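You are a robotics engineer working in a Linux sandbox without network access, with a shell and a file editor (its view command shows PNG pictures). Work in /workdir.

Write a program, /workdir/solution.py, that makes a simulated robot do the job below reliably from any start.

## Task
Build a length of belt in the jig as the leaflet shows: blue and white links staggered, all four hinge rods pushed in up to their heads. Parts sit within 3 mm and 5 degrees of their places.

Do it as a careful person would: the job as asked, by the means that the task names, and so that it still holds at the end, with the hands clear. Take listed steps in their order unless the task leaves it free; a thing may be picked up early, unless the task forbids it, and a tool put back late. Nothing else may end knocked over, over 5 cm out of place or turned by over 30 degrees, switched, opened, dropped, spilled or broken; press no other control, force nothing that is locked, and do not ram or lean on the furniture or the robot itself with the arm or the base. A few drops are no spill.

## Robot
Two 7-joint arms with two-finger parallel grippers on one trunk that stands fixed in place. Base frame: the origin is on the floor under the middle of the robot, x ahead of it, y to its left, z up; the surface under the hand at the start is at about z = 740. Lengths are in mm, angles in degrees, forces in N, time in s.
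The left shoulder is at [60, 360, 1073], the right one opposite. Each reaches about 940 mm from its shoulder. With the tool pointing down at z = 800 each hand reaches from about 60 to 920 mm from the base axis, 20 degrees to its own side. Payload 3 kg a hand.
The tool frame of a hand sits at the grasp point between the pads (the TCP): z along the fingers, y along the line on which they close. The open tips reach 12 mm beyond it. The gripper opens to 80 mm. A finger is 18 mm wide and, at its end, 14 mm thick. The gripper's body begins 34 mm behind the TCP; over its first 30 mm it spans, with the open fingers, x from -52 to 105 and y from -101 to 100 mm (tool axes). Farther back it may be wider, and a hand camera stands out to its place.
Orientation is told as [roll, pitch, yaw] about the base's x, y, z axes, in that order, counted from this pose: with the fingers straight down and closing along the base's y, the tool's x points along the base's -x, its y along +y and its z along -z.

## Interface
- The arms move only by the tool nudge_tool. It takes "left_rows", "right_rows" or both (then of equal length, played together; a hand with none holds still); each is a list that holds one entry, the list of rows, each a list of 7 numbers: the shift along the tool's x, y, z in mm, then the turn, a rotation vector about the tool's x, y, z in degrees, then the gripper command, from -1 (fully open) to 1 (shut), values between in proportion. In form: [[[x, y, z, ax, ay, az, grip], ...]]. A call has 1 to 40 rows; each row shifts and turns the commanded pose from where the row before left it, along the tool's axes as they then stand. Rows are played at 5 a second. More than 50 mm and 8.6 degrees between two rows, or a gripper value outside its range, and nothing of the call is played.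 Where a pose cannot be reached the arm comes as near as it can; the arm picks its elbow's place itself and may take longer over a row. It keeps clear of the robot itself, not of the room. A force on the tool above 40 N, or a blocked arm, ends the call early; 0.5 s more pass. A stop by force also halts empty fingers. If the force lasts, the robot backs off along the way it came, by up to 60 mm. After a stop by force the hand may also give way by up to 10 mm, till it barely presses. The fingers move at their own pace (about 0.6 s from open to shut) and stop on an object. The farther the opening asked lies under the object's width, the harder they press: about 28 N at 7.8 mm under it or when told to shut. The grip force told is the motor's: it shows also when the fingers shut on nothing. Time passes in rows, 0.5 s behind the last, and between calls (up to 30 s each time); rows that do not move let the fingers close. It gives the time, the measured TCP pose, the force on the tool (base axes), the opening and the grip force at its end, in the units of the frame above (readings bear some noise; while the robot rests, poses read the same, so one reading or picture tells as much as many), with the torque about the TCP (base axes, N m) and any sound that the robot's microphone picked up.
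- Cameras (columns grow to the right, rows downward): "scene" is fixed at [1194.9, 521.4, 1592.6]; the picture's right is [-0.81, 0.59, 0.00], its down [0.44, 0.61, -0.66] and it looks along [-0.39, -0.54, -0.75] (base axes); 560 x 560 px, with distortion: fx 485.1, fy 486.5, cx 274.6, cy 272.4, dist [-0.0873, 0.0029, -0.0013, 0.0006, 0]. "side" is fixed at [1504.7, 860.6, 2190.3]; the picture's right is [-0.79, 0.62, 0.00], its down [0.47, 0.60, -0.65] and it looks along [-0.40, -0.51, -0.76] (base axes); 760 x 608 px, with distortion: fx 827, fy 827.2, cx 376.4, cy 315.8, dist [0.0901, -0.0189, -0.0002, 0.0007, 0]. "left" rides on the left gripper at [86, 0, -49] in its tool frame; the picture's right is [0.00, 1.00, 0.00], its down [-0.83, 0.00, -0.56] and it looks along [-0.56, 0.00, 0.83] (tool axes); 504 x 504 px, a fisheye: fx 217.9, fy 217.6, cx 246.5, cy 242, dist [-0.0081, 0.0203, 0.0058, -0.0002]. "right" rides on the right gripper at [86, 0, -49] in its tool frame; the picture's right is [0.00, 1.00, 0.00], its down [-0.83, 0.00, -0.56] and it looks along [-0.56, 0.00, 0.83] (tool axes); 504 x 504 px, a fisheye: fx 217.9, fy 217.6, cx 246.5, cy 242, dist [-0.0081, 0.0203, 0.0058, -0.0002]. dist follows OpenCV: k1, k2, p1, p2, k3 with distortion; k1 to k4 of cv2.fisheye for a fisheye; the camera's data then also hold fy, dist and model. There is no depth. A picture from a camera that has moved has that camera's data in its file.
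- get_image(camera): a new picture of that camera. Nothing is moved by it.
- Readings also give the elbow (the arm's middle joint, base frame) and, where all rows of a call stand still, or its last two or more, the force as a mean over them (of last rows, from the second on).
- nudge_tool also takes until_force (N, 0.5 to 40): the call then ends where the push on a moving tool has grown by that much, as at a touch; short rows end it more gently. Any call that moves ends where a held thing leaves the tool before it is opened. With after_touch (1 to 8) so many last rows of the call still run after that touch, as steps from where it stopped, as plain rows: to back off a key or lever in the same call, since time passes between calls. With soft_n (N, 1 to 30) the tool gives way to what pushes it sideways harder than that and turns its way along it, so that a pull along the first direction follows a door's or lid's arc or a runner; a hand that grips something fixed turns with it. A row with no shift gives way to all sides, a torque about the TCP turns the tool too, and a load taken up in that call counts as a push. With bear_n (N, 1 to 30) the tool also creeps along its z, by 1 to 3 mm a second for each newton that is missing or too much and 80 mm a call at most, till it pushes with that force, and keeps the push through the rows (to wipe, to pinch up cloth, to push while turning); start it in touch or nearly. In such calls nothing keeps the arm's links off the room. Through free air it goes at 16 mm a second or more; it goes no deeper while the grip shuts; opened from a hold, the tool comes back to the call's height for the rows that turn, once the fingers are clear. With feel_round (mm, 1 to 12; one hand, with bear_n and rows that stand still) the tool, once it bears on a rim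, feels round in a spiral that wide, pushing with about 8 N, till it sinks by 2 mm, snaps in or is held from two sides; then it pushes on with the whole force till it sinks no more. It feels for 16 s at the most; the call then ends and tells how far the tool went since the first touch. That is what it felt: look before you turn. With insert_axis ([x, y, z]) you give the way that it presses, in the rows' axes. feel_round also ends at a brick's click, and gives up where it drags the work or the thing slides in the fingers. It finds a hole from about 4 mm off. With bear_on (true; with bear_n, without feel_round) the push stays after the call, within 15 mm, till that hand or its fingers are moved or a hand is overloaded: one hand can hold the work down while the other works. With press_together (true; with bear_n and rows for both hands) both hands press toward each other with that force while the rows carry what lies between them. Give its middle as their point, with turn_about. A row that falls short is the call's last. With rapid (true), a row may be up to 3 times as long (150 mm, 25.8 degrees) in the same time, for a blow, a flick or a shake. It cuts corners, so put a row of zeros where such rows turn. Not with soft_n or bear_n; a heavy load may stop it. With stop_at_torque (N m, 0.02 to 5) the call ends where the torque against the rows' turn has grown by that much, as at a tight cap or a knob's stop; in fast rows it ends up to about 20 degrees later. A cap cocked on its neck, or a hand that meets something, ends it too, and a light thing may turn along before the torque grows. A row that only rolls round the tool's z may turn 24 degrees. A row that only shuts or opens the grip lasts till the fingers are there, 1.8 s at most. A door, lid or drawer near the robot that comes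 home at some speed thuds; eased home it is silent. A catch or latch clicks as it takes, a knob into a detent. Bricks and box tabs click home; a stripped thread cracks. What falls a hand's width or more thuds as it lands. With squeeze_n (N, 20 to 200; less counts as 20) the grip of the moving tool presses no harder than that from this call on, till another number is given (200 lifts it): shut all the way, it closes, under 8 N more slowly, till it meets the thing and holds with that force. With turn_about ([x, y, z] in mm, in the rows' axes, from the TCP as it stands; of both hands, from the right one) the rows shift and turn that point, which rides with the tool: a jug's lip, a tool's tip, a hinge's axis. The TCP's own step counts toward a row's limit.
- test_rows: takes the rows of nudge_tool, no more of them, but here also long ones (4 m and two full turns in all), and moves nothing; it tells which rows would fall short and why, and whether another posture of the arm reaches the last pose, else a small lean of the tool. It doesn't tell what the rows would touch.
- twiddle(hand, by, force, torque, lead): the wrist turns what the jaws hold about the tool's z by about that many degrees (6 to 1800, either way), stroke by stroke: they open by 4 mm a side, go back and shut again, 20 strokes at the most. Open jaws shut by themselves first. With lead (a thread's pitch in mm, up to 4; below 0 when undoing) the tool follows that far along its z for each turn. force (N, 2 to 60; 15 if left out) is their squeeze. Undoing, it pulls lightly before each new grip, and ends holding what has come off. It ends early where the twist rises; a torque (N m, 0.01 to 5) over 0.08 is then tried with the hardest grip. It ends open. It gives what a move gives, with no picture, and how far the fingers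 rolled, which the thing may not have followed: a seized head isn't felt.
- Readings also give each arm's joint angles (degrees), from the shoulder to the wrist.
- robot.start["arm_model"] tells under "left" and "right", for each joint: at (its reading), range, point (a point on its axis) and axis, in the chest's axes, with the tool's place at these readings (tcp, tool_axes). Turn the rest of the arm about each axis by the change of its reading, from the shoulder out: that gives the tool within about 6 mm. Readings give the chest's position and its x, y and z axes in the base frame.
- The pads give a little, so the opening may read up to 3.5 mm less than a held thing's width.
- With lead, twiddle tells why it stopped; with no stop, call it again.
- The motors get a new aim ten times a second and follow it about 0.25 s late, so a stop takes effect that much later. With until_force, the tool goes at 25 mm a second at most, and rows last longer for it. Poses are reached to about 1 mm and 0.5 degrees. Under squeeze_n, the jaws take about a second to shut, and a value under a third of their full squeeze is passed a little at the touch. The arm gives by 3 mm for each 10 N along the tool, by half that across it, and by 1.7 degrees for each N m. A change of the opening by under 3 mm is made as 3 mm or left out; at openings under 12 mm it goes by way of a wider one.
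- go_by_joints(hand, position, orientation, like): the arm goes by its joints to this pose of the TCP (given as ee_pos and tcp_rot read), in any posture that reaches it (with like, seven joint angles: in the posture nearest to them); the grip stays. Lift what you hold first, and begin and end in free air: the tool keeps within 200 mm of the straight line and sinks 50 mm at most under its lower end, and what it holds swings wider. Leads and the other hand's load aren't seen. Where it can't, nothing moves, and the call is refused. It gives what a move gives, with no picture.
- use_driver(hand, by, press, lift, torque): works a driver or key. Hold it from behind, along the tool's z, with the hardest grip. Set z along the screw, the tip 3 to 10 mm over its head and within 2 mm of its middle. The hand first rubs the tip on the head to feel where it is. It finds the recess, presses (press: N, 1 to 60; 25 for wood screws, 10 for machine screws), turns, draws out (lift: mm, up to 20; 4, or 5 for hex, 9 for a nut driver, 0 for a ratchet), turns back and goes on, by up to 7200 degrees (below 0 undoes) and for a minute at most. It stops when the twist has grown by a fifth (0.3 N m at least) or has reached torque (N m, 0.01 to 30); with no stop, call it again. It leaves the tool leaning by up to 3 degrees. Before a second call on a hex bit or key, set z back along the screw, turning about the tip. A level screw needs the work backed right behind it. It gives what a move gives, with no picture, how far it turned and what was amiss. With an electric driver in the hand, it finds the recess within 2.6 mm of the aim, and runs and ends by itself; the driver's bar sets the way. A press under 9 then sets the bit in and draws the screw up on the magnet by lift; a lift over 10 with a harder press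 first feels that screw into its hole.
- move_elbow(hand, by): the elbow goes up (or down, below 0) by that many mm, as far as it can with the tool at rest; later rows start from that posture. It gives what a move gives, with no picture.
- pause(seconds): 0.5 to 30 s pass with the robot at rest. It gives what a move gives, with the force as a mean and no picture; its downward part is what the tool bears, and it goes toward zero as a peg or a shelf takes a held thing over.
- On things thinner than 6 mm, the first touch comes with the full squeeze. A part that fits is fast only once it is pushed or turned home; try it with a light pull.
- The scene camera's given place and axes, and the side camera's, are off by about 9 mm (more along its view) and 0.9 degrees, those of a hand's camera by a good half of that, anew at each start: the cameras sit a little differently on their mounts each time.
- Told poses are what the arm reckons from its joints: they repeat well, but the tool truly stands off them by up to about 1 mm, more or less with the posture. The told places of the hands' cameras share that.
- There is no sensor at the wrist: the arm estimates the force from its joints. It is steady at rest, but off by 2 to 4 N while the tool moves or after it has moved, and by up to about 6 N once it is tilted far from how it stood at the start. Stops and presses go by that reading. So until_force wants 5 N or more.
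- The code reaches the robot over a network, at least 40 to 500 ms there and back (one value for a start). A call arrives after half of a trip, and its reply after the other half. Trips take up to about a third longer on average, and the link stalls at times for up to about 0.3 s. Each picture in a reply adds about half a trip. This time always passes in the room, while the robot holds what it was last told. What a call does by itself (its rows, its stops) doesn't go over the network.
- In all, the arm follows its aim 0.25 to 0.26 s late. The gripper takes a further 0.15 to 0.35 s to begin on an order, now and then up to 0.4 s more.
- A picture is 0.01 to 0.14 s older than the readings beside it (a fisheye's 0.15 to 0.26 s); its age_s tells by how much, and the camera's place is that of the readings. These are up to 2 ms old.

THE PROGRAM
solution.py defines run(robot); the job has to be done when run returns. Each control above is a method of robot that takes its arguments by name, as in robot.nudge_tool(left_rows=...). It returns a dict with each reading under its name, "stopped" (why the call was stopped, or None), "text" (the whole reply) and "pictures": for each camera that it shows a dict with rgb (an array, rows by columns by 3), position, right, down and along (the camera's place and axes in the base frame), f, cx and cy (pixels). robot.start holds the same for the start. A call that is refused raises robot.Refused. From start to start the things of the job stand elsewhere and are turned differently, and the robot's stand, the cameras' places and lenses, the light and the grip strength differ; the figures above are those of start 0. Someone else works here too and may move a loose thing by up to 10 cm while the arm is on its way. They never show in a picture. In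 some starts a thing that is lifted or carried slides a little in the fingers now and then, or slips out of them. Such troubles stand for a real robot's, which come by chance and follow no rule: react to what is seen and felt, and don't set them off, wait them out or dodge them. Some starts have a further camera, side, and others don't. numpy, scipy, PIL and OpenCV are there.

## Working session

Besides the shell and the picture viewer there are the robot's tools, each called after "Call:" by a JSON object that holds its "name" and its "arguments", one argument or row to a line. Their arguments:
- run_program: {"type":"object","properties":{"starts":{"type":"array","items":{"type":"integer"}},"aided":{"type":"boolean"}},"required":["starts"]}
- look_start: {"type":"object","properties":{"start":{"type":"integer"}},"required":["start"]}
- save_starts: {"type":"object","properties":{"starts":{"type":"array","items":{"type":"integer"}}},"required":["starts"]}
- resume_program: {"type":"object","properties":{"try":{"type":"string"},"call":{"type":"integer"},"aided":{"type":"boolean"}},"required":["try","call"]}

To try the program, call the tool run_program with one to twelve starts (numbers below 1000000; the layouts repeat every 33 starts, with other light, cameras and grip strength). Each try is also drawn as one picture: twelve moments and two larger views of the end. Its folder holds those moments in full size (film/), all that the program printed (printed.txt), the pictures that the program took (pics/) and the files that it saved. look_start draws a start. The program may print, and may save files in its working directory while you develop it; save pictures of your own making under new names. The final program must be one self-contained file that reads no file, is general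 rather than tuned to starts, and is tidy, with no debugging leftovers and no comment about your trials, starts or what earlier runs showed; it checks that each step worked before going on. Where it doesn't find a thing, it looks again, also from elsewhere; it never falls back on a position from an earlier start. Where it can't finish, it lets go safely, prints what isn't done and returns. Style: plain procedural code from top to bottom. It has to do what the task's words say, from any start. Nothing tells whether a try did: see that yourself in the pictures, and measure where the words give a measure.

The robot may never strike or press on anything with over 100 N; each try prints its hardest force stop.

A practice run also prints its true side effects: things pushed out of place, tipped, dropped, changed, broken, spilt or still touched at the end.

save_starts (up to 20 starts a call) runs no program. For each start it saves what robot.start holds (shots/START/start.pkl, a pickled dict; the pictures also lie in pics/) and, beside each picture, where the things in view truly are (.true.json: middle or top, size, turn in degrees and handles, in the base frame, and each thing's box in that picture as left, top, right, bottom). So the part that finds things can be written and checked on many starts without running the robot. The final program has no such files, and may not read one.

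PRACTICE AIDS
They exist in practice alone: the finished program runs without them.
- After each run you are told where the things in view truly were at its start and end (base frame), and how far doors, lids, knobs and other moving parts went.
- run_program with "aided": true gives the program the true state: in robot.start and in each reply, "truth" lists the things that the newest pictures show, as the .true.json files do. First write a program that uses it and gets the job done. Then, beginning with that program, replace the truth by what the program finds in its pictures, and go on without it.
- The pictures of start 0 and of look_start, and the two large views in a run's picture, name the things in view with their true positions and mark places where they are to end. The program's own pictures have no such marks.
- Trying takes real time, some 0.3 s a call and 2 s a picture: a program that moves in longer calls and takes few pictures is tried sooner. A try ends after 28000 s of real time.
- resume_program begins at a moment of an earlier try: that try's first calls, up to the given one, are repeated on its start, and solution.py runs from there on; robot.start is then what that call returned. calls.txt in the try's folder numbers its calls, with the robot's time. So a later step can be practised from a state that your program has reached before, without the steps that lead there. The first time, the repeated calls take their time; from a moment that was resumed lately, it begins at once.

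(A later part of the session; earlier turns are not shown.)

View /workdir/v/s.png

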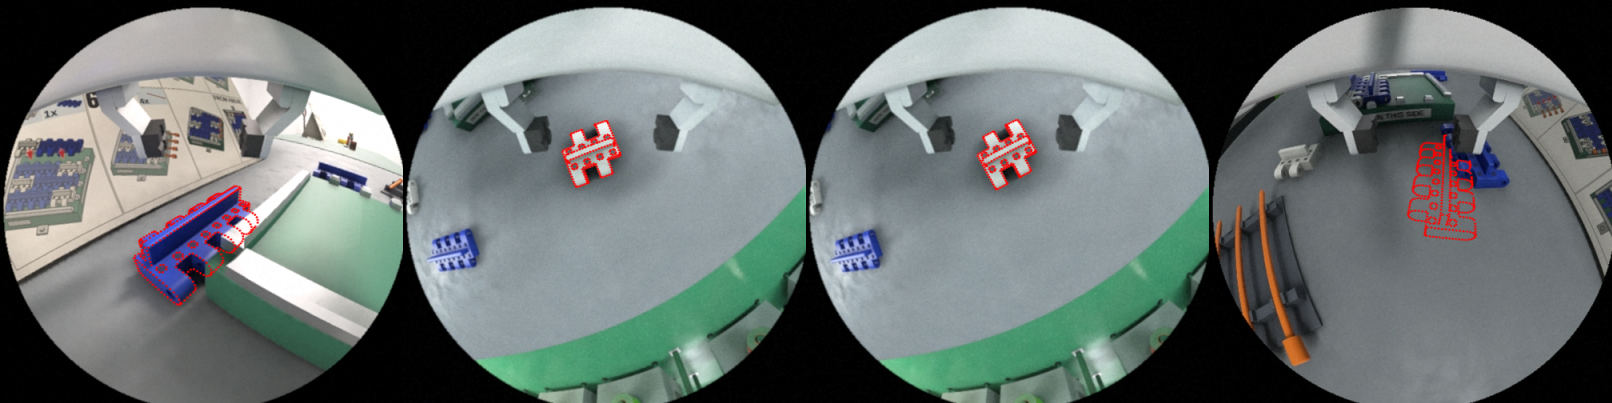

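```bash
cd /workdir/dev; wc -l p*.py; cat p1_vision.py
```

```text
   446 p1_vision.py
   336 p2_arm.py
   131 p2_new.py
   273 p2_old.py
   290 p3_old.py
   306 p3_robot.py
   274 p4_old.py
   378 p4_task.py
    51 p9_debug.py
  2485 total
"""Builds a length of modular belt in its jig: eight links, row by row, then four hinge rods.

Everything is located by fitting edge models of the parts to the pictures of the hand cameras.
Poses are 4 x 4 matrices in the base frame (mm, degrees).  The jig's frame has its origin in the
middle of its floor, x towards the side where the rods go in and y from the first row to the last.
"""
import itertools
from types import SimpleNamespace

import cv2
import numpy as np
from numpy.linalg import inv, norm
from scipy.optimize import least_squares
from scipy.spatial import ConvexHull
from scipy.spatial.transform import Rotation

HANDS = ("left", "right")
TABLE = 740.0                       # height of the bench top
JIG_HEIGHT = 30.0                   # the jig's floor above the bench
PITCH = 38.0                        # from one row of the belt to the next
CELLS = {"blue": 4, "white": 2}     # knuckles on each side of a link
ROD_TIP = 156.0                     # from the middle of a rod's head to its tip
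ROD_HOME = 82.6                     # x of the middle of a head that lies against the belt
ROD_REST = 19.0                     # a rod's axis above the bench, on the rest

# The leaflet's steps: colour, x and y of each link, then y of each hinge.
LINK_PLACES = [("blue", -25, -57), ("white", 50, -57), ("white", -50, -19), ("blue", 25, -19),
               ("blue", -25, 19), ("white", 50, 19), ("white", -50, 57), ("blue", 25, 57)]
HINGES = [-38, 0, 38, 76]


# ---------------------------------------------------------------- poses

def frame(shift=(0, 0, 0), turn=(0, 0, 0)):
    """The pose given by a shift and a rotation vector."""
    pose = np.eye(4)
    pose[:3, :3] = Rotation.from_rotvec(np.array(turn, float), degrees=True).as_matrix()
    pose[:3, 3] = shift
    return pose


def flat(x, y, z, yaw=0.0):
    return frame((x, y, z), (0, 0, yaw))


def place(pose, points):
    return np.asarray(points, float) @ pose[:3, :3].T + pose[:3, 3]


def turn_of(pose):
    return Rotation.from_matrix(pose[:3, :3]).as_rotvec(degrees=True)


def yaw_of(pose):
    """The heading of a pose's x axis, taken from its y axis."""
    return np.degrees(np.arctan2(-pose[0, 1], pose[1, 1]))


def tilt_of(pose):
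    return np.degrees(np.arccos(np.clip(pose[2, 2], -1, 1)))


def wrap(angle, period=360.0):
    return (angle + period / 2) % period - period / 2


def unit(vectors):
    return vectors / (norm(vectors, axis=-1, keepdims=True) + 1e-9)


# ---------------------------------------------------------------- shapes of the things

def box(x0, x1, y0, y1, z0, z1):
    return np.array(list(itertools.product((x0, x1), (y0, y1), (z0, z1))), float)


def planes_of(solids):
    """The bounding planes of convex solids, repeated so that each solid has equally many."""
    planes = []
    for corners in solids:
        faces = ConvexHull(corners).equations
        planes.append(faces[np.unique(np.round(faces, 3) + 0.0, axis=0, return_index=True)[1]])
    most = max(map(len, planes))
    return np.array([faces[np.arange(most) % len(faces)] for faces in planes])


def heights(planes, points):
    """How far each point lies outside each plane of each solid."""
    return np.tensordot(points, planes[..., :3], (-1, -1)) + planes[..., 3]


def make_shape(solids, lines=(), plain=(), step=2.5):
    """Samples the edges of convex solids and of lines drawn on them.

    A line is (from, to, the face's normal, shade); shade -1 means that it is darker on its left.
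    The plain solids only hide what is behind them.
    """
    planes = planes_of(list(solids) + list(plain))
    edges = []
    for corners in solids:
        hull = ConvexHull(corners)
        for face, others in enumerate(hull.neighbors):
            for k, other in enumerate(others):
                n1, n2 = hull.equations[[face, other], :3]
                if other > face and n1 @ n2 < 0.9999:
                    edges.append((*corners[np.delete(hull.simplices[face], k)], n1, n2, 0))
    edges += [(np.array(a, float), np.array(b, float), n, n, shade) for a, b, n, shade in lines]
    samples = []
    for a, b, n1, n2, shade in edges:
        count = max(1, round(norm(b - a) / step))
        samples += [[*(a + t * (b - a)), *unit(b - a), *n1, *n2, shade] for t in (np.arange(count) + 0.5) / count]
    samples = np.array(samples)
    points, n1, n2 = samples[:, :3], samples[:, 6:9], samples[:, 9:12]
    bend = (n1 * n2).sum(1, keepdims=True)
    drawn = bend[:, 0] > 0.9999
    seam = np.zeros(len(points), bool)
    for a, b in ((n1, n2), (n2, n1)):
        seam |= (heights(planes, points + 0.3 * (a - unit(b - bend * a))).max(2) < -0.01).any(1)
    keep = drawn | ~seam
    return {"planes": planes, "points": points[keep], "along": samples[keep, 3:6], "n1": n1[keep], "n2": n2[keep],
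            "shade": samples[keep, 12], "sharp": (drawn | (bend[:, 0] < 0.9))[keep]}


def link_shape(cells):
    """A link: x along its rib, the origin in the middle of its underside."""
    half = 12.5 * cells - 0.45
    solids = [box(-half, half, -11.33, 11.33, 0, 14), box(2.9 - half, half - 2.9, -2.75, 2.75, 14, 27.4)]
    arc = np.radians(np.linspace(-90, 90, 10))
    knuckle = [(11.33, 0), (11.33, 14), *zip(19 + 6.9 * np.cos(arc), 7 + 7 * np.sin(arc))]
    squares = []
    for side in (-1, 1):
        for end in half - 25 * np.arange(cells):
            solids.append(np.array([(side * x, side * y, z) for x in (end - 11.6, end) for y, z in knuckle]))
        for x in 12.5 * (np.arange(2 * cells) - cells + 0.5):
            corners = [(x + 2.5 * i, 7.4 * side + 2.4 * j, 14) for i, j in ((-1, -1), (1, -1), (1, 1), (-1, 1))]
            squares += [(corners[k - 1], corners[k], (0, 0, 1), -1) for k in range(4)]
    return make_shape(solids, squares)


def jig_shape():
    def rail(x0, x1, y0, y1):
        return np.vstack([box(x0, x1, y0, y1, 0, 5.6), box(x0 + 2, x1 - 2, y0 + 2, y1 - 2, 6, 9)])

    x, y, up = 75.6, 83.6, (0, 0, 1)
    rails = [rail(-x - 12, -x, -y, y), rail(-x, x, -y - 12, -y), rail(-x, x - 12, y, y + 12)]
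    posts = [rail(x, x + 10, row - 6, row + 6) for row in PITCH * (np.arange(4) - 1.5)]
    return make_shape(rails + posts, plain=[box(-x - 10, x + 10, -y - 10, y + 10, -JIG_HEIGHT, -1)], step=3)


def rod_shape():
    """A rod: the origin in the middle of its head, the tip towards -x."""
    def turned(*rings):
        angles = np.arange(28) * np.pi / 14 + 0.01
        return np.array([(x, radius * np.cos(a), radius * np.sin(a)) for x, radius in rings for a in angles])

    return make_shape([turned((-7.7, 6.05), (7.7, 6.05)), turned((-7, 3.03), (-150, 3.03), (-155.6, 0.9))], step=4)


def leaflet_shape():
    """The leaflet's stand: the origin in the middle of its front foot, the face rising towards +y."""
    normal = (0, -0.891, 0.454)
    corners = [(-210, 0, 1), (210, 0, 1), (210, 135, 265), (-210, 135, 265)]
    outline = [(corners[k - 1], corners[k], normal, 0) for k in range(4)]
    stand = np.array(corners + [(-210, 193, 0), (210, 193, 0)], float)
    return make_shape([], outline, [stand - (0, -1, 1)], step=6)


SHAPES = {"blue": link_shape(4), "white": link_shape(2), "jig": jig_shape(), "rod": rod_shape(),
          "leaflet": leaflet_shape()}


def gripper_planes(opening):
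    """What the gripper hides from its own camera, in the tool's frame."""
    gap = opening / 2
    solids = [box(-30, 14, -102, 102, -100, -31.5)]
    for side in (-1, 1):
        solids.append(box(-10.5, 10.5, side * (gap - 1.5), side * (gap + 15.5), -10.5, 13))
        solids.append(np.vstack([box(-11, 11, side * (gap + 6), side * (gap + 16), -9, -7),
                                 box(-13, 13, side * (gap + 10), side * (gap + 30), -36, -22)]))
    return planes_of(solids)


# ---------------------------------------------------------------- pictures

def pixels(view, points):
    """Where points, given in the camera's frame, show in a fisheye picture."""
    radius = np.hypot(points[..., 0], points[..., 1]) + 1e-9
    angle = np.arctan2(radius, points[..., 2])
    scale = angle * np.polyval([*view["dist"][3::-1], 1], angle * angle) / radius
    return np.stack([view["f"] * scale * points[..., 0] + view["cx"],
                     view["fy"] * scale * points[..., 1] + view["cy"]], -1)


def in_picture(view, spots):
    rows, columns = view["image"].shape[:2]
    return ((np.hypot(spots[..., 0] - view["cx"], spots[..., 1] - view["cy"]) < 0.48 * columns)
            & (spots.min(-1) > 4) & (spots.max(-1) < rows - 5))


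def sample(image, spots, how=cv2.INTER_LINEAR):
    spots = spots.astype(np.float32)
    return cv2.remap(image, spots[..., 0], spots[..., 1], how)


def layer(view, kind):
    """The picture in which a thing's edges are sought: for a rod, one that shows only what is orange."""
    if kind != "rod":
        return view["image"]
    if "orange" not in view:
        red, green, _ = view["image"].transpose(2, 0, 1)
        balance = np.median((red / (green + 1))[green > 50])
        view["orange"] = np.dstack([np.maximum(red - balance * green, 0)] * 3).astype(np.float32)
    return view["orange"]


def hidden(planes, points, eye, grow=0.0):
    """Which of the points the solids hide from the eye."""
    start = heights(planes, points) - grow
    slope = heights(planes, eye) - grow - start
    cross = -start / np.where(abs(slope) < 1e-9, 1e-9, slope)
    enter = np.maximum(np.where(slope < 0, cross, 0).max(-1), 0)
    leave = np.minimum(np.where(slope >= 0, cross, 1).min(-1), 1)
    return (leave > enter).any(-1)


def in_sight(view, points, others=()):
    """Which points are in the picture, and hidden neither by the gripper nor by the other things."""
    seen = in_picture(view, pixels(view, place(inv(view["eye"]), points)))
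    screens = [(view["gripper"], view["tool"])] + [(SHAPES[kind]["planes"], pose) for kind, pose in others]
    for planes, pose in screens:
        back = inv(pose)
        seen[seen] = ~hidden(planes, place(back, points[seen]), place(back, view["eye"][:3, 3]), 0.3)
    return seen


def visible_edges(view, kind, pose, others=()):
    shape = SHAPES[kind]
    eye = place(inv(pose), view["eye"][:3, 3])
    sight = unit(eye - shape["points"])
    a, b = (sight * shape["n1"]).sum(1), (sight * shape["n2"]).sum(1)
    index = np.flatnonzero(np.where(shape["sharp"], np.maximum(a, b) > 0.05, a * b < 0))
    index = index[~hidden(shape["planes"], shape["points"][index], eye, -0.15)]
    return index[in_sight(view, place(pose, shape["points"][index]), others)]


def edges_in_picture(view, kind, pose, index):
    """Edge samples: their places in the camera's frame, pixels, normals and foreshortening."""
    relative = inv(view["eye"]) @ pose
    points = place(relative, SHAPES[kind]["points"][index])
    spots = pixels(view, points)
    tangents = pixels(view, points + 0.1 * SHAPES[kind]["along"][index] @ relative[:3, :3].T) - spots
    stretch = norm(tangents, axis=1) * norm(points, axis=1) / (0.1 * view["f"])
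    return points, spots, unit(tangents)[:, ::-1] * (1, -1), stretch


def match_edges(view, kind, pose, index, reach):
    """Looks up to reach pixels across each edge sample for the edge in the picture.

    Gives the offsets, their weights, and their gradients for a small move of the thing in its own frame.
    """
    points, spots, normals, stretch = edges_in_picture(view, kind, pose, index)
    steps = np.arange(-reach - 1, reach + 1.01, 0.5)
    across = spots[:, None] + steps[:, None] * normals[:, None]
    tangents = (normals[:, ::-1] * (1, -1))[:, None]
    profile = sum(sample(layer(view, kind), across + k * tangents, cv2.INTER_CUBIC) for k in (-1, 0, 1)) / 3
    change = profile[:, 2:] - profile[:, :-2]
    strength = norm(change, axis=2) * (SHAPES[kind]["shade"][index, None] * change.sum(2) >= 0)
    inner, steps = strength[:, 1:-1], steps[2:-2]
    peaks = (inner >= strength[:, :-2]) & (inner > strength[:, 2:])
    merit = peaks * np.minimum(inner, 40 + 0.2 * inner) * np.exp(-0.5 * (steps / (0.6 * reach)) ** 2)
    best, each = merit.argmax(1), np.arange(len(index))
    a, b, c = (strength[each, best + k] for k in range(3))
    offsets = steps[best] + 0.5 * np.clip(0.5 * (a - c) / np.minimum(a - 2 * b + c, -1e-6), -1, 1)
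    weights = np.clip((b - 4) / 14, 0, 1) * (merit.max(1) > 0) * np.minimum(2 * stretch, 1)
    pull = np.stack([((pixels(view, points + 0.01 * axis) - spots) * normals).sum(1) / 0.01 for axis in np.eye(3)], 1)
    own = pull @ (inv(view["eye"]) @ pose)[:3, :3]
    return offsets, weights, np.hstack([own, np.radians(np.cross(SHAPES[kind]["points"][index], own))])


LEVEL = (5, 5, 0.01, 0.01, 0.01, 5)     # how freely a thing that stands level may move in a fit
LOOSE = (5, 5, 5, 5, 5, 5)
ROLLING = (5, 5, 0.3, 0.01, 0.1, 5)
TUMBLING = (5, 5, 5, 0.01, 5, 5)


def fit(views, kind, pose, freedom=LEVEL, others=(), reaches=(4, 4, 3, 3, 2, 2, 2)):
    """Moves a thing's model onto its edges in the pictures; gives the pose and the share of edges that match."""
    moved, stiffness = np.zeros(6), 0.3 / np.array(freedom, float) ** 2
    for turn, reach in enumerate(reaches):
        if turn % 3 == 0:
            shown = [(view, visible_edges(view, kind, pose, others)) for view in views]
        if sum(len(index) for _, index in shown) < 25:
            return pose, 0.0
        matches = [match_edges(view, kind, pose, index, reach) for view, index in shown if len(index)]
        offsets, weights, slope = map(np.concatenate, zip(*matches))
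        for repeat in range(2):
            weighted = slope.T * (weights / (1 + (offsets / (0.25 * reach)) ** 2)) ** 2
            step = np.linalg.solve(weighted @ slope + np.diag(stiffness), weighted @ offsets - stiffness * moved)
            offsets, moved, pose = offsets - slope @ step, moved + step, pose @ frame(step[:3], step[3:])
    return pose, float(np.mean((abs(offsets) < 0.6) * np.minimum(2 * weights, 1)))


def edge_field(view, kind, blur):
    """For each pixel, the direction of the edges about it, as a vector at twice their angle."""
    if (kind, blur) not in view["fields"]:
        smooth = cv2.GaussianBlur(layer(view, kind), (0, 0), 0.7)
        gx, gy = (cv2.Sobel(smooth, cv2.CV_32F, k, 1 - k, scale=1 / 8) for k in (1, 0))
        xx, xy, yy = (gx * gx).sum(2), (gx * gy).sum(2), (gy * gy).sum(2)
        field = np.dstack([xx - yy, 2 * xy]) / (xx + yy + 60)[..., None]
        view["fields"][kind, blur] = cv2.GaussianBlur(field, (0, 0), blur)
    return view["fields"][kind, blur]


def search(views, kind, poses, radius, step, blur=1.0, others=()):
    """Tries the poses, each shifted over a level grid; gives the best shift of each, best first."""
    ticks = step * np.arange(-round(radius / step), round(radius / step) + 1)
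    shifts = np.array([(x, y, 0) for x in ticks for y in ticks])
    found = []
    for pose in poses:
        total, count = np.zeros(len(shifts)), 10
        for view in views:
            index = visible_edges(view, kind, pose, others)
            index = index[::1 + len(index) // 250]
            if len(index):
                points, _, normals, _ = edges_in_picture(view, kind, pose, index)
                doubled = np.stack([normals[:, 0] ** 2 - normals[:, 1] ** 2, 2 * normals.prod(1)], 1)
                spots = pixels(view, (points + (shifts @ view["eye"][:3, :3])[:, None]).astype(np.float32))
                total += (sample(edge_field(view, kind, blur), spots) * doubled).sum((1, 2))
                count += len(index)
        found.append((total.max() / count, frame(shifts[total.argmax()]) @ pose))
    return sorted(found, key=lambda entry: -entry[0])


# ---------------------------------------------------------------- the bench from above

MAP_STEP = 2.0
MAP = np.stack(np.meshgrid(np.arange(200, 1060, MAP_STEP), np.arange(-720, 720, MAP_STEP), indexing="ij"), -1)


def from_above(view, height, others=()):
    """The picture laid out on a level plane, its colours balanced on the bench; and where it shows that plane."""
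    points = np.dstack([MAP, np.full(MAP.shape[:2], height)])
    seen = in_sight(view, points[::4, ::4], others) & (norm(points[::4, ::4] - view["eye"][:3, 3], axis=2) < 700)
    seen = cv2.resize(seen.astype(np.uint8), MAP.shape[1::-1], interpolation=cv2.INTER_NEAREST) > 0
    colours = sample(view["image"], pixels(view, place(inv(view["eye"]), points))) + 4
    grey = colours[seen & (colours.min(2) > 0.65 * colours.max(2))]
    if len(grey):
        colours = colours / np.median(grey, axis=0)
    return colours.astype(np.float32), seen


def patches(mask, least, most):
    """The map's points of each connected patch whose area lies between least and most."""
    count, labels, stats, _ = cv2.connectedComponentsWithStats(mask.astype(np.uint8))
    return [MAP[labels == k] for k in range(1, count) if least <= stats[k, cv2.CC_STAT_AREA] * MAP_STEP ** 2 <= most]


def find_jig(views):
    """The green plate with rails on three sides and posts on the fourth."""
    found = []
    for view in views:
        colours, seen = from_above(view, TABLE + JIG_HEIGHT)
        green = seen & (colours[..., 1] > 1.15 * colours[..., 0]) & (colours[..., 1] > 1.05 * colours[..., 2])
        green = cv2.morphologyEx(green.astype(np.uint8), cv2.MORPH_OPEN, np.ones((9, 9), np.uint8))
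        for points in patches(green, 12000, 45000):
            (x, y), sides, angle = cv2.minAreaRect(points.astype(np.float32))
            if max(sides) < 260:
                poses = [flat(x, y, TABLE + JIG_HEIGHT, angle + quarter + a)
                         for quarter in (0, 90, 180, 270) for a in (-4, -2, 0, 2, 4)]
                for _, pose in search([view], "jig", poses, 24, 2)[:6]:
                    found.append(fit([view], "jig", pose, (5, 5, 3, 0.3, 0.3, 5)))
    return max(found, key=lambda entry: entry[1], default=(None, 0.0))


def find_leaflet(views, jig):
    """The leaflet stands behind the jig and faces it."""
    poses = [flat(*place(jig, (0, 250, 0))[:2], TABLE, yaw_of(jig) + a) for a in range(-30, 31, 2)]
    _, pose = search(views, "leaflet", poses, 168, 6, 2.5)[0]
    score, pose = search(views, "leaflet", [pose @ flat(0, 0, 0, a) for a in np.arange(-3, 3.1, 0.5)], 12, 2)[0]
    return pose, score


def tinted(colours, seen, kind):
    """Where the map has the colour of this kind of part."""
    red, green, blue = colours.transpose(2, 0, 1)
    if kind == "blue":
        return seen & (blue > 1.4 * red) & (blue > 1.25 * green)
    if kind == "rod":
        return seen & (red > 1.5 * blue) & (red > 1.2 * green)
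    grey = np.where(seen, colours.min(2), 1)
    ground = cv2.medianBlur(np.clip(80 * grey, 0, 255).astype(np.uint8), 51) / 80
    busy = cv2.morphologyEx(grey, cv2.MORPH_GRADIENT, np.ones((7, 7), np.uint8))
    bluish = cv2.dilate(tinted(colours, seen, "blue").astype(np.uint8), np.ones((7, 7), np.uint8)) > 0
    return seen & (grey > 1.06 * ground) & (busy > 0.25 * ground) & ~bluish


def best_fit(views, kind, poses, radius, others, freedom=LEVEL, tries=3):
    """Searches about the poses, then fits the most promising ones; gives the best pose and its quality."""
    distance = min(norm(view["eye"][:3, 3] - poses[0][:3, 3]) for view in views)
    step = max(distance / 150, radius / 14)
    found = search(views, kind, poses, radius, step, 1.0 if step * 150 < 1.3 * distance else 2.0, others)
    return max((fit(views, kind, pose, freedom, others) for _, pose in found[:tries]), key=lambda entry: entry[1])


def find_links(view, kind, height, others):
    """The links that stand upright at this height, each with the quality of its fit."""
    density = cv2.GaussianBlur(tinted(*from_above(view, height + 13, others), kind).astype(np.float32), (0, 0),
                               4 + 1.5 * CELLS[kind])
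    peaks = (density > 0.12) & (density == cv2.dilate(density, np.ones((21, 21), np.uint8)))
    peaks &= norm(MAP - view["eye"][:2, 3], axis=2) < 420
    found = [best_fit([view], kind, [flat(*spot, height, yaw) for yaw in range(0, 180, 9)], 20, others)
             for spot in MAP[peaks][np.argsort(-density[peaks])[:10]]]
    return [(pose, quality) for pose, quality in found
            if quality > 0.5 and in_sight(view, place(pose, SHAPES[kind]["points"][::9]), others).mean() > 0.75]


def lying_rod(head, direction, height):
    """A rod that lies level on the rest, or else with its head and its tip on the bench."""
    pose = flat(*head, TABLE + height, np.degrees(np.arctan2(direction[1], direction[0])))
    return pose if height == ROD_REST else pose @ frame(turn=(0, -1.1, 0))


def orange_across(view, point, direction):
    """How much orange the picture shows on a strip across a rod: twice as much at its head as at its tip."""
    strip = [[(x, y, 0) for y in range(-14, 15)] for x in range(-4, 5)]
    spots = pixels(view, place(inv(view["eye"]) @ lying_rod(point, direction, ROD_REST), strip))
    return sample(layer(view, "rod"), spots).sum()


def find_rods(view, others):
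    """The rods on the rest or on the bench, each with the quality of its fit."""
    found, eye = [], view["eye"][:3, 3]
    for points in patches(tinted(*from_above(view, TABLE + ROD_REST, others), "rod"), 500, 3500):
        middle = points.mean(0)
        direction = np.linalg.svd(points - middle, full_matrices=False)[2][0]
        if 125 < np.ptp(points @ direction) < 190:
            ends = [(middle + (((points - middle) @ way).max() - 13) * way, way) for way in (direction, -direction)]
            end, direction = max(ends, key=lambda entry: orange_across(view, *entry))
            fits = []
            for height, likelihood in ((ROD_REST, 1), (6, 0.85)):
                head = eye[:2] + (end - eye[:2]) * (eye[2] - TABLE - height) / (eye[2] - TABLE - ROD_REST)
                pose, quality = best_fit([view], "rod", [lying_rod(head, direction, height)], 12, others, ROLLING)
                fits.append((pose, likelihood * quality))
            found.append(max(fits, key=lambda entry: entry[1]))
    return [(pose, quality) for pose, quality in found
            if quality > 0.45 and in_sight(view, place(pose, [(12, 0, 0), (-ROD_TIP - 4, 0, 0)]), others).all()]
```

```bash
cd /workdir/dev; cat p2_arm.py
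```

```text
# ---------------------------------------------------------------- reach and clearance

SIDE = {"left": 1, "right": -1}
ARMS = {}                           # each arm's joints, as the robot tells them at the start
SWINGS = (0, 25, -25, 50)           # readings of the third joint to choose from; it turns the elbow outwards
DOWN = np.diag([-1.0, 1, -1, 1])
HALF_TURN = flat(0, 0, 0, 180)
MARGIN = 5.0                        # kept between the hand and what it passes; the arm keeps twice as much
HAND_POINTS = np.vstack([[(x, y, z) for x, z in ((-17, -36), (17, -36), (-31, -88), (31, -88))
                          for y in np.linspace(-102, 102, 11)],
                         [(x, y, z) for x, z in ((73, -63), (91, -46), (109, -65)) for y in (-14, 14)],
                         box(-20, 20, -100, 100, -140, -60), box(-52, -28, -20, 20, -83, -43)])
# Balls that fill the arm: a joint, how far from it along its axis and along the next joint's, and the radius.
ARM_BALLS = np.array([(2, -200, 0, 60), (2, -140, 0, 60), (2, -80, 0, 60), (3, -55, 0, 58), (3, 0, 0, 58),
                      (3, 55, 0, 58), (4, -350, 0, 56), (4, -290, 0, 56), (4, -230, 0, 56), (4, -180, 45, 50),
                      (4, -130, 80, 36), (4, -70, 88, 36), (4, 0, 72, 55), (4, 0, 0, 55)])
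BOUNDS = {"blue": box(-50, 50, -26, 26, 0, 28), "white": box(-25, 25, -26, 26, 0, 28),
          "rod": box(-ROD_TIP, 8, -6, 6, -6, 6), "rest": box(-150, -8, -20, 20, -ROD_REST, 1),
          "jig": box(-87, 87, -96, 96, -JIG_HEIGHT, 9),
          "leaflet": np.array([(x, y, z) for x in (-213, 213) for y, z in ((-3, 0), (135, 269), (197, 0))], float)}
UNDERSIDES = {kind: np.array([(x, y, BOUNDS[kind][0, 2]) for x in np.linspace(*BOUNDS[kind][[0, -1], 0], 7)
                              for y in BOUNDS[kind][[0, -1], 1]]) for kind in ("blue", "white", "rod")}
BOX_NORMALS = np.array([(1, 0, 0), (-1, 0, 0), (0, 1, 0), (0, -1, 0), (0, 0, 1)], float)
LEAFLET_NORMALS = np.vstack([BOX_NORMALS[:2], unit(np.array(
    [(x, y, z) for x in (-1, 0, 1) for y, z in ((-0.89, 0.45), (-0.5, 0.87), (0, 1), (0.6, 0.8), (0.97, 0.22), (-1, 0), (1, 0))]))])


def tool_at(x, y, z, yaw, pitch=0.0, roll=0.0):
    """A pose of the tool; a pitch above zero raises the camera, and the roll is about the level x axis."""
    return flat(x, y, z, yaw) @ frame(turn=(roll, 0, 0)) @ frame(turn=(0, pitch, 0)) @ DOWN


def raised(pose, height):
    return frame((0, 0, height)) @ pose


def shoulder_of(hand):
    return np.array([60.0, 360.0 * SIDE[hand], 1073.0])


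def read_arm(reading, hand):
    told, chest = reading["arm_model"][hand], frame(reading["chest position"])
    tool = frame(told["tcp"])
    for pose, axes in ((chest, reading["chest axes"]), (tool, told["tool_axes"])):
        pose[:3, :3] = Rotation.from_matrix(np.transpose(axes)).as_matrix()
    return SimpleNamespace(at=np.array(told["at"]), limits=np.transpose(told["range"]), tool=chest @ tool,
                           points=place(chest, told["point"]), axes=unit(np.array(told["axis"]) @ chest[:3, :3].T))


def chain(hand, angles):
    """For each set of joint angles: the tool's pose, a point on each joint's axis, and those axes."""
    arm = ARMS[hand]
    turns = Rotation.from_rotvec(((angles - arm.at)[..., None] * arm.axes).reshape(-1, 3), degrees=True)
    moves = np.tile(np.eye(4), (len(angles), 7, 1, 1))
    moves[..., :3, :3] = turns.as_matrix().reshape(-1, 7, 3, 3)
    moves[..., :3, 3] = arm.points - np.einsum("nkij,kj->nki", moves[..., :3, :3], arm.points)
    for k in range(1, 7):
        moves[:, k] = moves[:, k - 1] @ moves[:, k]
    points, axes = (np.einsum("nkij,kj->nki", moves[..., :3, :3], vectors) for vectors in (arm.points, arm.axes))
    return moves[:, 6] @ arm.tool, points + moves[..., :3, 3], axes


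def heading_of(hand, points):
    """In which direction the points lie from the shoulder."""
    ahead = points - shoulder_of(hand)
    return np.degrees(np.arctan2(ahead[..., 1], ahead[..., 0]))


def joints_for(hand, tools, swing):
    """The joint angles that take the tool to each pose, and by how much they miss it."""
    heading = heading_of(hand, tools[:, :3, 3] - 150 * tools[:, :3, 2])
    angles, misses = np.tile((0.0, 45, 0, 90, 0, 50, 0), (len(tools), 1)), np.zeros(len(tools))
    angles[:, 0], angles[:, 2] = -SIDE[hand] * heading - 0.6 * swing, swing
    angles[:, 6] = SIDE[hand] * (np.degrees(np.arctan2(-tools[:, 0, 1], tools[:, 1, 1])) - heading)
    free, going = [0, 1, 3, 4, 5, 6], np.arange(len(tools))
    for repeat in range(12):
        now, points, axes = chain(hand, angles[going])
        turns = Rotation.from_matrix(tools[going, :3, :3] @ now[:, :3, :3].transpose(0, 2, 1)).as_rotvec()
        errors = np.hstack([tools[going, :3, 3] - now[:, :3, 3], 300 * turns])
        slopes = np.dstack([np.cross(axes, now[:, None, :3, 3] - points), 300 * axes])[:, free]
        steps = np.linalg.solve(slopes @ slopes.transpose(0, 2, 1) + 60 * np.eye(6), slopes @ errors[..., None])[..., 0]
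        angles[going[:, None], free] += np.degrees(steps) / np.maximum(abs(steps).max(1, keepdims=True) / 0.5, 1)
        angles[:, 6] = wrap(angles[:, 6] + 45) - 45
        angles, misses[going] = np.clip(angles, *ARMS[hand].limits), norm(errors, axis=1)
        going = going[misses[going] > 0.5]
        if not len(going):
            break
    return angles, misses


def strain(hand, angles, misses):
    """How awkward each posture is: 0 is easy, infinite is out of reach."""
    slack = np.minimum(angles - ARMS[hand].limits[0], ARMS[hand].limits[1] - angles).min(1)
    cost = (np.maximum(62 - angles[:, 3], 0) ** 2 / 15 + np.maximum(24 - slack, 0) + 0.4 * abs(angles[:, 2])
            + np.maximum(22 - angles[:, 5], 0) ** 2 / 9 + np.maximum(abs(angles[:, 4]) - 70, 0))
    return np.where((misses > 1) | (slack < 4) | (angles[:, 3] < 35), np.inf, cost)


def solids_of(things):
    """The things' outer bounds, as planes in the base frame that face upwards or sideways."""
    solids = []
    for kind, pose in things:
        corners = place(pose, BOUNDS[kind])
        normals = (LEAFLET_NORMALS if kind == "leaflet" else BOX_NORMALS) @ flat(0, 0, 0, yaw_of(pose))[:3, :3].T
        solids.append(np.c_[normals, -(normals @ corners.T).max(1)])
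    return solids


def widened(solids, by):
    """The solids with a wider berth round the leaflet, which is the second of them."""
    return [planes - (0, 0, 0, by * (k == 1)) for k, planes in enumerate(solids)]


def room_at(solids, points):
    """How far each point lies outside the nearest solid."""
    return np.min([heights(planes, np.array(points)).max(-1) for planes in solids], 0)


def lift_needed(hand, angles, solids, carried=(), spare=MARGIN):
    """How far each posture must rise for the arm, the hand and the carried points to clear the bench and the solids."""
    tools, joints, axes = chain(hand, angles)
    own = np.vstack([box(0, 0, 0, 0, -250, -150)[:2], HAND_POINTS, *carried])
    joint, along, across, radius = ARM_BALLS.T
    axes[:, ::2] *= -SIDE[hand]     # the left arm's rolling joints count the other way round
    points = np.hstack([joints[:, joint] + along[:, None] * axes[:, joint] + across[:, None] * axes[:, joint + 1],
                        own @ tools[:, :3, :3].transpose(0, 2, 1) + tools[:, None, :3, 3]])
    room = MARGIN + np.concatenate([radius + spare, (50, 50), np.zeros(len(own) - 2)])
    lifts = TABLE + room - points[..., 2]
    for planes in solids:
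        over = ((room[:, None] - heights(planes, points)) / np.maximum(planes[:, 2], 1e-6)).min(-1)
        lifts = np.maximum(lifts, np.minimum(over, 400))
    return lifts.max(1)


def effort(hand, tools, solids, swings=SWINGS):
    """The strain of working at each pose and of standing above it; infinite where there is no room."""
    tools = np.array(tools)
    best = np.full(len(tools), np.inf)
    near = norm(tools[:, :3, 3] - 207 * tools[:, :3, 2] - shoulder_of(hand), axis=1) < 808
    for swing in swings:
        todo = np.flatnonzero(near & (best > 0.4 * abs(swing)))
        if len(todo):
            angles, misses = joints_for(hand, tools[todo], swing)
            cost = np.maximum(strain(hand, angles, misses), strain(hand, *joints_for(hand, raised(tools[todo], 45), swing)))
            better = cost < best[todo]
            todo, angles, cost = todo[better], angles[better], cost[better]
        if len(todo):
            lifts = lift_needed(hand, angles, solids)
            cost += np.clip(lift_needed(hand, angles, widened(solids[:2], 10), spare=25), 0, 30)
            best[todo] = np.minimum(best[todo], cost + np.where(lifts > 2.5, np.inf, 2 * np.maximum(lifts + 3, 0)))
    return best


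def station(hand, tool, angles):
    """A tool's pose as its place, its yaw wound the way the wrist is, its lean, and the elbow's swing."""
    wound = heading_of(hand, tool[:3, 3]) + SIDE[hand] * angles[6]
    yaw = wound + wrap(yaw_of(tool) - wound)
    return np.array([*tool[:3, 3], yaw, *turn_of(flat(0, 0, 0, -yaw) @ tool @ DOWN), angles[2]])


def poses_between(stations):
    """Poses in small steps from station to station, and the swing at each."""
    line = [stations[:1]]
    for a, b in zip(stations, stations[1:]):
        count = max(norm(b[:3] - a[:3]) / 24, (abs(b[3] - a[3]) + norm(b[4:] - a[4:])) / 8, 1)
        line.append(np.linspace(a, b, 1 + int(np.ceil(count)))[1:])
    line = np.vstack(line)
    yaws, leans = (Rotation.from_rotvec(turns, degrees=True) for turns in (line[:, 3:4] * (0, 0, 1), line[:, 4:7]))
    poses = np.tile(np.eye(4), (len(line), 1, 1))
    poses[:, :3, :3], poses[:, :3, 3] = (yaws * leans).as_matrix(), line[:, :3]
    return poses @ DOWN, line[:, 7]


def route(hand, a, b, solids, carried):
    """The poses and joint angles of a way that rises just enough over what is low and goes round what is tall."""
    spots = [(x, SIDE[hand] * y, min(a[2], b[2])) for x in range(400, 801, 80) for y in range(-100, 501, 100)]
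    ways = [[a, b]] + [[a, np.r_[spot, a[3:]], np.r_[spot, b[3:]], b] for spot in [a[:3], b[:3]] + spots]
    ways += [[a, np.r_[spot, (a[3:] + b[3:]) / 2], b] for spot in spots]
    best = (np.inf, None, None)
    for stations in sorted(ways, key=lambda way: norm(np.diff(way, axis=0)[:, :3], axis=1).sum()):
        poses, swings = poses_between(np.array(stations))
        if 4 * len(poses) >= best[0]:
            continue
        steps = np.maximum(abs(np.arange(len(poses)) - np.arange(len(poses))[:, None]) - 1, 0)
        for repeat in range(5):
            angles, misses = joints_for(hand, poses, swings)
            lifts = lift_needed(hand, angles, solids, carried)
            if lifts.max() < 1 or repeat == 4:
                break
            poses[:, 2, 3] += np.maximum((lifts - 14 * steps).max(1), 0)
        extra = max(poses[:, 2, 3].max() - max(a[2], b[2], TABLE + 110), 0)
        faults = (misses > 3).sum() + 5 * (lifts > 3).sum() + 5 * (abs(np.diff(angles, axis=0)).max(1) > 30).sum()
        best = min(best, (4 * len(poses) + 2 * extra + 100 * faults, poses, angles), key=lambda entry: entry[0])
        if not extra and not faults:
            break
    return best[1:]


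# ---------------------------------------------------------------- ways to hold things
# A grip is the tool's pose in the frame of the thing that it holds.

ROLLS = (0, 6, -6, 12, -12, 18, -18, 24, -24, 30, -30)      # the hand may roll about a rod to clear the leaflet
THREADING = (20, 55, 95, 130, 170)                          # how far a rod sticks out on its way in


def rib_grip(pitch, offset=0.0, skew=0.0, roll=0.0):
    """The fingertips astride a link's rib, just above its body."""
    angle = np.radians(pitch)
    return tool_at(offset, 0, 15.8 + 12 * np.cos(angle) + 9 * abs(np.sin(angle)) + 0.3 * abs(roll), skew, pitch, roll)


def head_grip(lean, roll, height):
    """The fingers on a rod's head, leaning towards its tip; the camera looks along the rod from behind."""
    return frame(turn=(roll, 0, 0)) @ tool_at(1, 0, height, 180, -lean)


def head_push(lean, roll, yaw):
    """The edge of the shut fingertips against the back of a rod's head."""
    side = 1 if yaw == 0 else -1
    return frame(turn=(roll, 0, 0)) @ tool_at(8, 0, -2.5, yaw, side * lean) @ frame((-9 * side, 0, -12))


def cheapest(plans):
    return min(plans, key=lambda plan: plan.cost, default=SimpleNamespace(cost=np.inf))


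def plan_transfers(links, goal, solids):
    """For each link, the easiest way to take it to the goal in one grip."""
    starts, ends = np.array([[link, link @ HALF_TURN] for link in links]), np.array([goal, goal @ HALF_TURN])
    plans = [[] for _ in links]
    for hand, pitch in itertools.product(HANDS, (0, -9, 9, -17, 17, -24, 24)):
        grip = rib_grip(pitch)
        laying = effort(hand, ends @ grip, solids) + abs(pitch)
        if laying.min() < np.inf:
            taking = effort(hand, starts.reshape(-1, 4, 4) @ grip, solids).reshape(-1, 2)
            for k, costs in enumerate(taking):
                plans[k].append(SimpleNamespace(
                    cost=costs.min() + laying.min() + norm(links[k][:3, 3] - shoulder_of(hand)) / 50, hand=hand,
                    start=starts[k, costs.argmin()], grip=grip, hold=grip, end=ends[laying.argmin()], opening=24))
    return [cheapest(options) for options in plans]


def outline_of(kind):
    return np.array([(x, y, 5) for x in 12.5 * np.arange(-CELLS[kind], CELLS[kind] + 1, 2) for y in (-25, 0, 25)])


def awkward_grips(kind, link, solids):
    """Grips for a link that lies far off or hemmed in, the easiest first.

    The fingers may come askew to the rib: they turn the link as they shut.
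    """
    far = 12.5 * CELLS[kind] - 13
    skews = (0, 20, -20, 38, -38, 55, -55) + ((70, -70) if kind == "white" else ())
    choices = list(itertools.product((0, -15, -25, -32, 15, 22, 27, 32, 37, 43), (0, far, -far), skews, (0, 10, -10)))
    grips, plans = np.array([rib_grip(*choice) for choice in choices]), []
    for hand, start in itertools.product(HANDS, (link, link @ HALF_TURN)):
        costs = effort(hand, start @ grips, solids) + abs(np.array(choices)) @ (1, 0.4, 0.6, 5)
        for k in np.argsort(costs)[:30]:
            pitch, offset, skew, _ = choices[k]
            turned = place(start @ flat(offset, 0, 0, skew) @ flat(-offset, 0, 0), outline_of(kind))
            squeeze = max(1 - room_at(solids, turned).min(), 0) if skew else 0
            opening = min(22 + 18 * abs(np.tan(np.radians(skew))) + abs(skew) / 6, 66)
            plans.append(SimpleNamespace(cost=costs[k] + 10 * squeeze, hand=hand, start=start, grip=grips[k],
                                         hold=rib_grip(pitch, offset), opening=opening))
    return sorted((plan for plan in plans if plan.cost < np.inf), key=lambda plan: plan.cost)


def free_spots(kind, link, goal, jig, solids):
    """Poses on the bench where a link may be set down, each with the cost of going on from there to the goal."""
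    spots = place(jig, [(x, y, -JIG_HEIGHT) for x in range(-420, 421, 28) for y in range(-196, 197, 28)])
    spots = spots[np.min([norm(spots - shoulder_of(hand), axis=1) for hand in HANDS], 0) < 850]
    ends = np.array([flat(*spot, yaw) for spot in spots for yaw in range(0, 180, 45)])
    room = room_at(solids, outline_of(kind) @ ends[:, :3, :3].transpose(0, 2, 1) + ends[:, None, :3, 3]).min(1)
    costs = norm(ends[:, :3, 3] - link[:3, 3], axis=1) / 12 + np.maximum(30 - room, 0)
    free = np.flatnonzero(room > 14)
    free = free[np.argsort(costs[free])[:750:3]]
    costs = costs[free] + [min(plan.cost, 200) for plan in plan_transfers(ends[free], goal, solids)]
    return np.concatenate([ends[free], ends[free] @ HALF_TURN]), np.tile(costs, 2)


def best_spot(hand, tool, hold, spots, solids):
    """Of the free spots, the best for a hand that stands at this pose with this hold, and its cost."""
    ends, costs = spots
    turns = np.array([joints_for(hand, tools, 0)[0][:, 6] for tools in (ends @ hold, np.array([tool] * len(ends)))])
    costs = costs + effort(hand, ends @ hold, solids) + abs(turns[0] - turns[1]) / 8
    return ends[costs.argmin()], costs.min()


def plan_fetch(kind, link, goal, jig, solids):
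    """A way to set a link down on a free spot from which it can be taken to the goal."""
    plans = awkward_grips(kind, link, solids)[:12]
    spots = plans and free_spots(kind, link, goal, jig, solids)
    for plan in plans:
        plan.end, onward = best_spot(plan.hand, plan.start @ plan.grip, plan.hold, spots, solids)
        plan.cost += onward
    return cheapest(plans)


def on_rest(rod):
    return abs(rod[2, 3] - TABLE - ROD_REST) < 3


def effort_along(hand, hinge, gaps, grips, solids):
    """For each grip, the effort of taking a rod's head along the hinge line with one swing of the elbow."""
    tools = np.concatenate([hinge @ flat(gap, 0, 0) @ grips for gap in gaps])
    return np.min([effort(hand, tools, solids, [swing]).reshape(len(gaps), -1).max(0) for swing in SWINGS], 0)


def plan_rod(rods, hinge, solids):
    """The easiest way to take one of the rods by its head and to bring it in along the hinge line."""
    plans, rolls = [], np.array(ROLLS)
    for hand, lean in itertools.product(HANDS, (14, 20, 8, 26, 2, -6)):
        grips = np.array([head_grip(lean, roll, 4) for roll in rolls])
        threading = effort_along(hand, hinge, THREADING, grips, solids) + abs(rolls) + abs(lean - 14)
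        for rod in rods if threading.min() < np.inf else []:
            height, tilting = (4, 1) if on_rest(rod.pose) else (8.5, 5)
            grips = np.array([head_grip(lean, roll, height) for roll in rolls[:5]])
            taking = effort(hand, rod.pose @ grips, solids) + tilting * abs(rolls[:5])
            plans.append(SimpleNamespace(
                cost=taking.min() + threading.min() + 5 * rod.misses + norm(rod.pose[:3, 3] - shoulder_of(hand)) / 50,
                hand=hand, part=rod, start=rod.pose, grip=grips[taking.argmin()], hold=grips[taking.argmin()],
                end=hinge @ frame(turn=(rolls[threading.argmin()] - rolls[taking.argmin()], 0, 0)), opening=21))
    return cheapest(plans)


def plan_push(hinge, gap, solids, used):
    """The easiest way to push a rod home, with the hand that was used last if that will do."""
    choices = list(itertools.product((5, 14, 22, 30), ROLLS, (180, 0)))
    grips, plans = np.array([head_push(*choice) for choice in choices]), []
    for hand in HANDS:
        costs = effort_along(hand, hinge, (-3, gap + 12), grips, solids)
        costs += abs(np.array(choices)) @ (0.5, 1, -0.1) + 30 * (hand != used)
        plans.append(SimpleNamespace(cost=costs.min(), hand=hand, grip=grips[costs.argmin()]))
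    return cheapest(plans)
```

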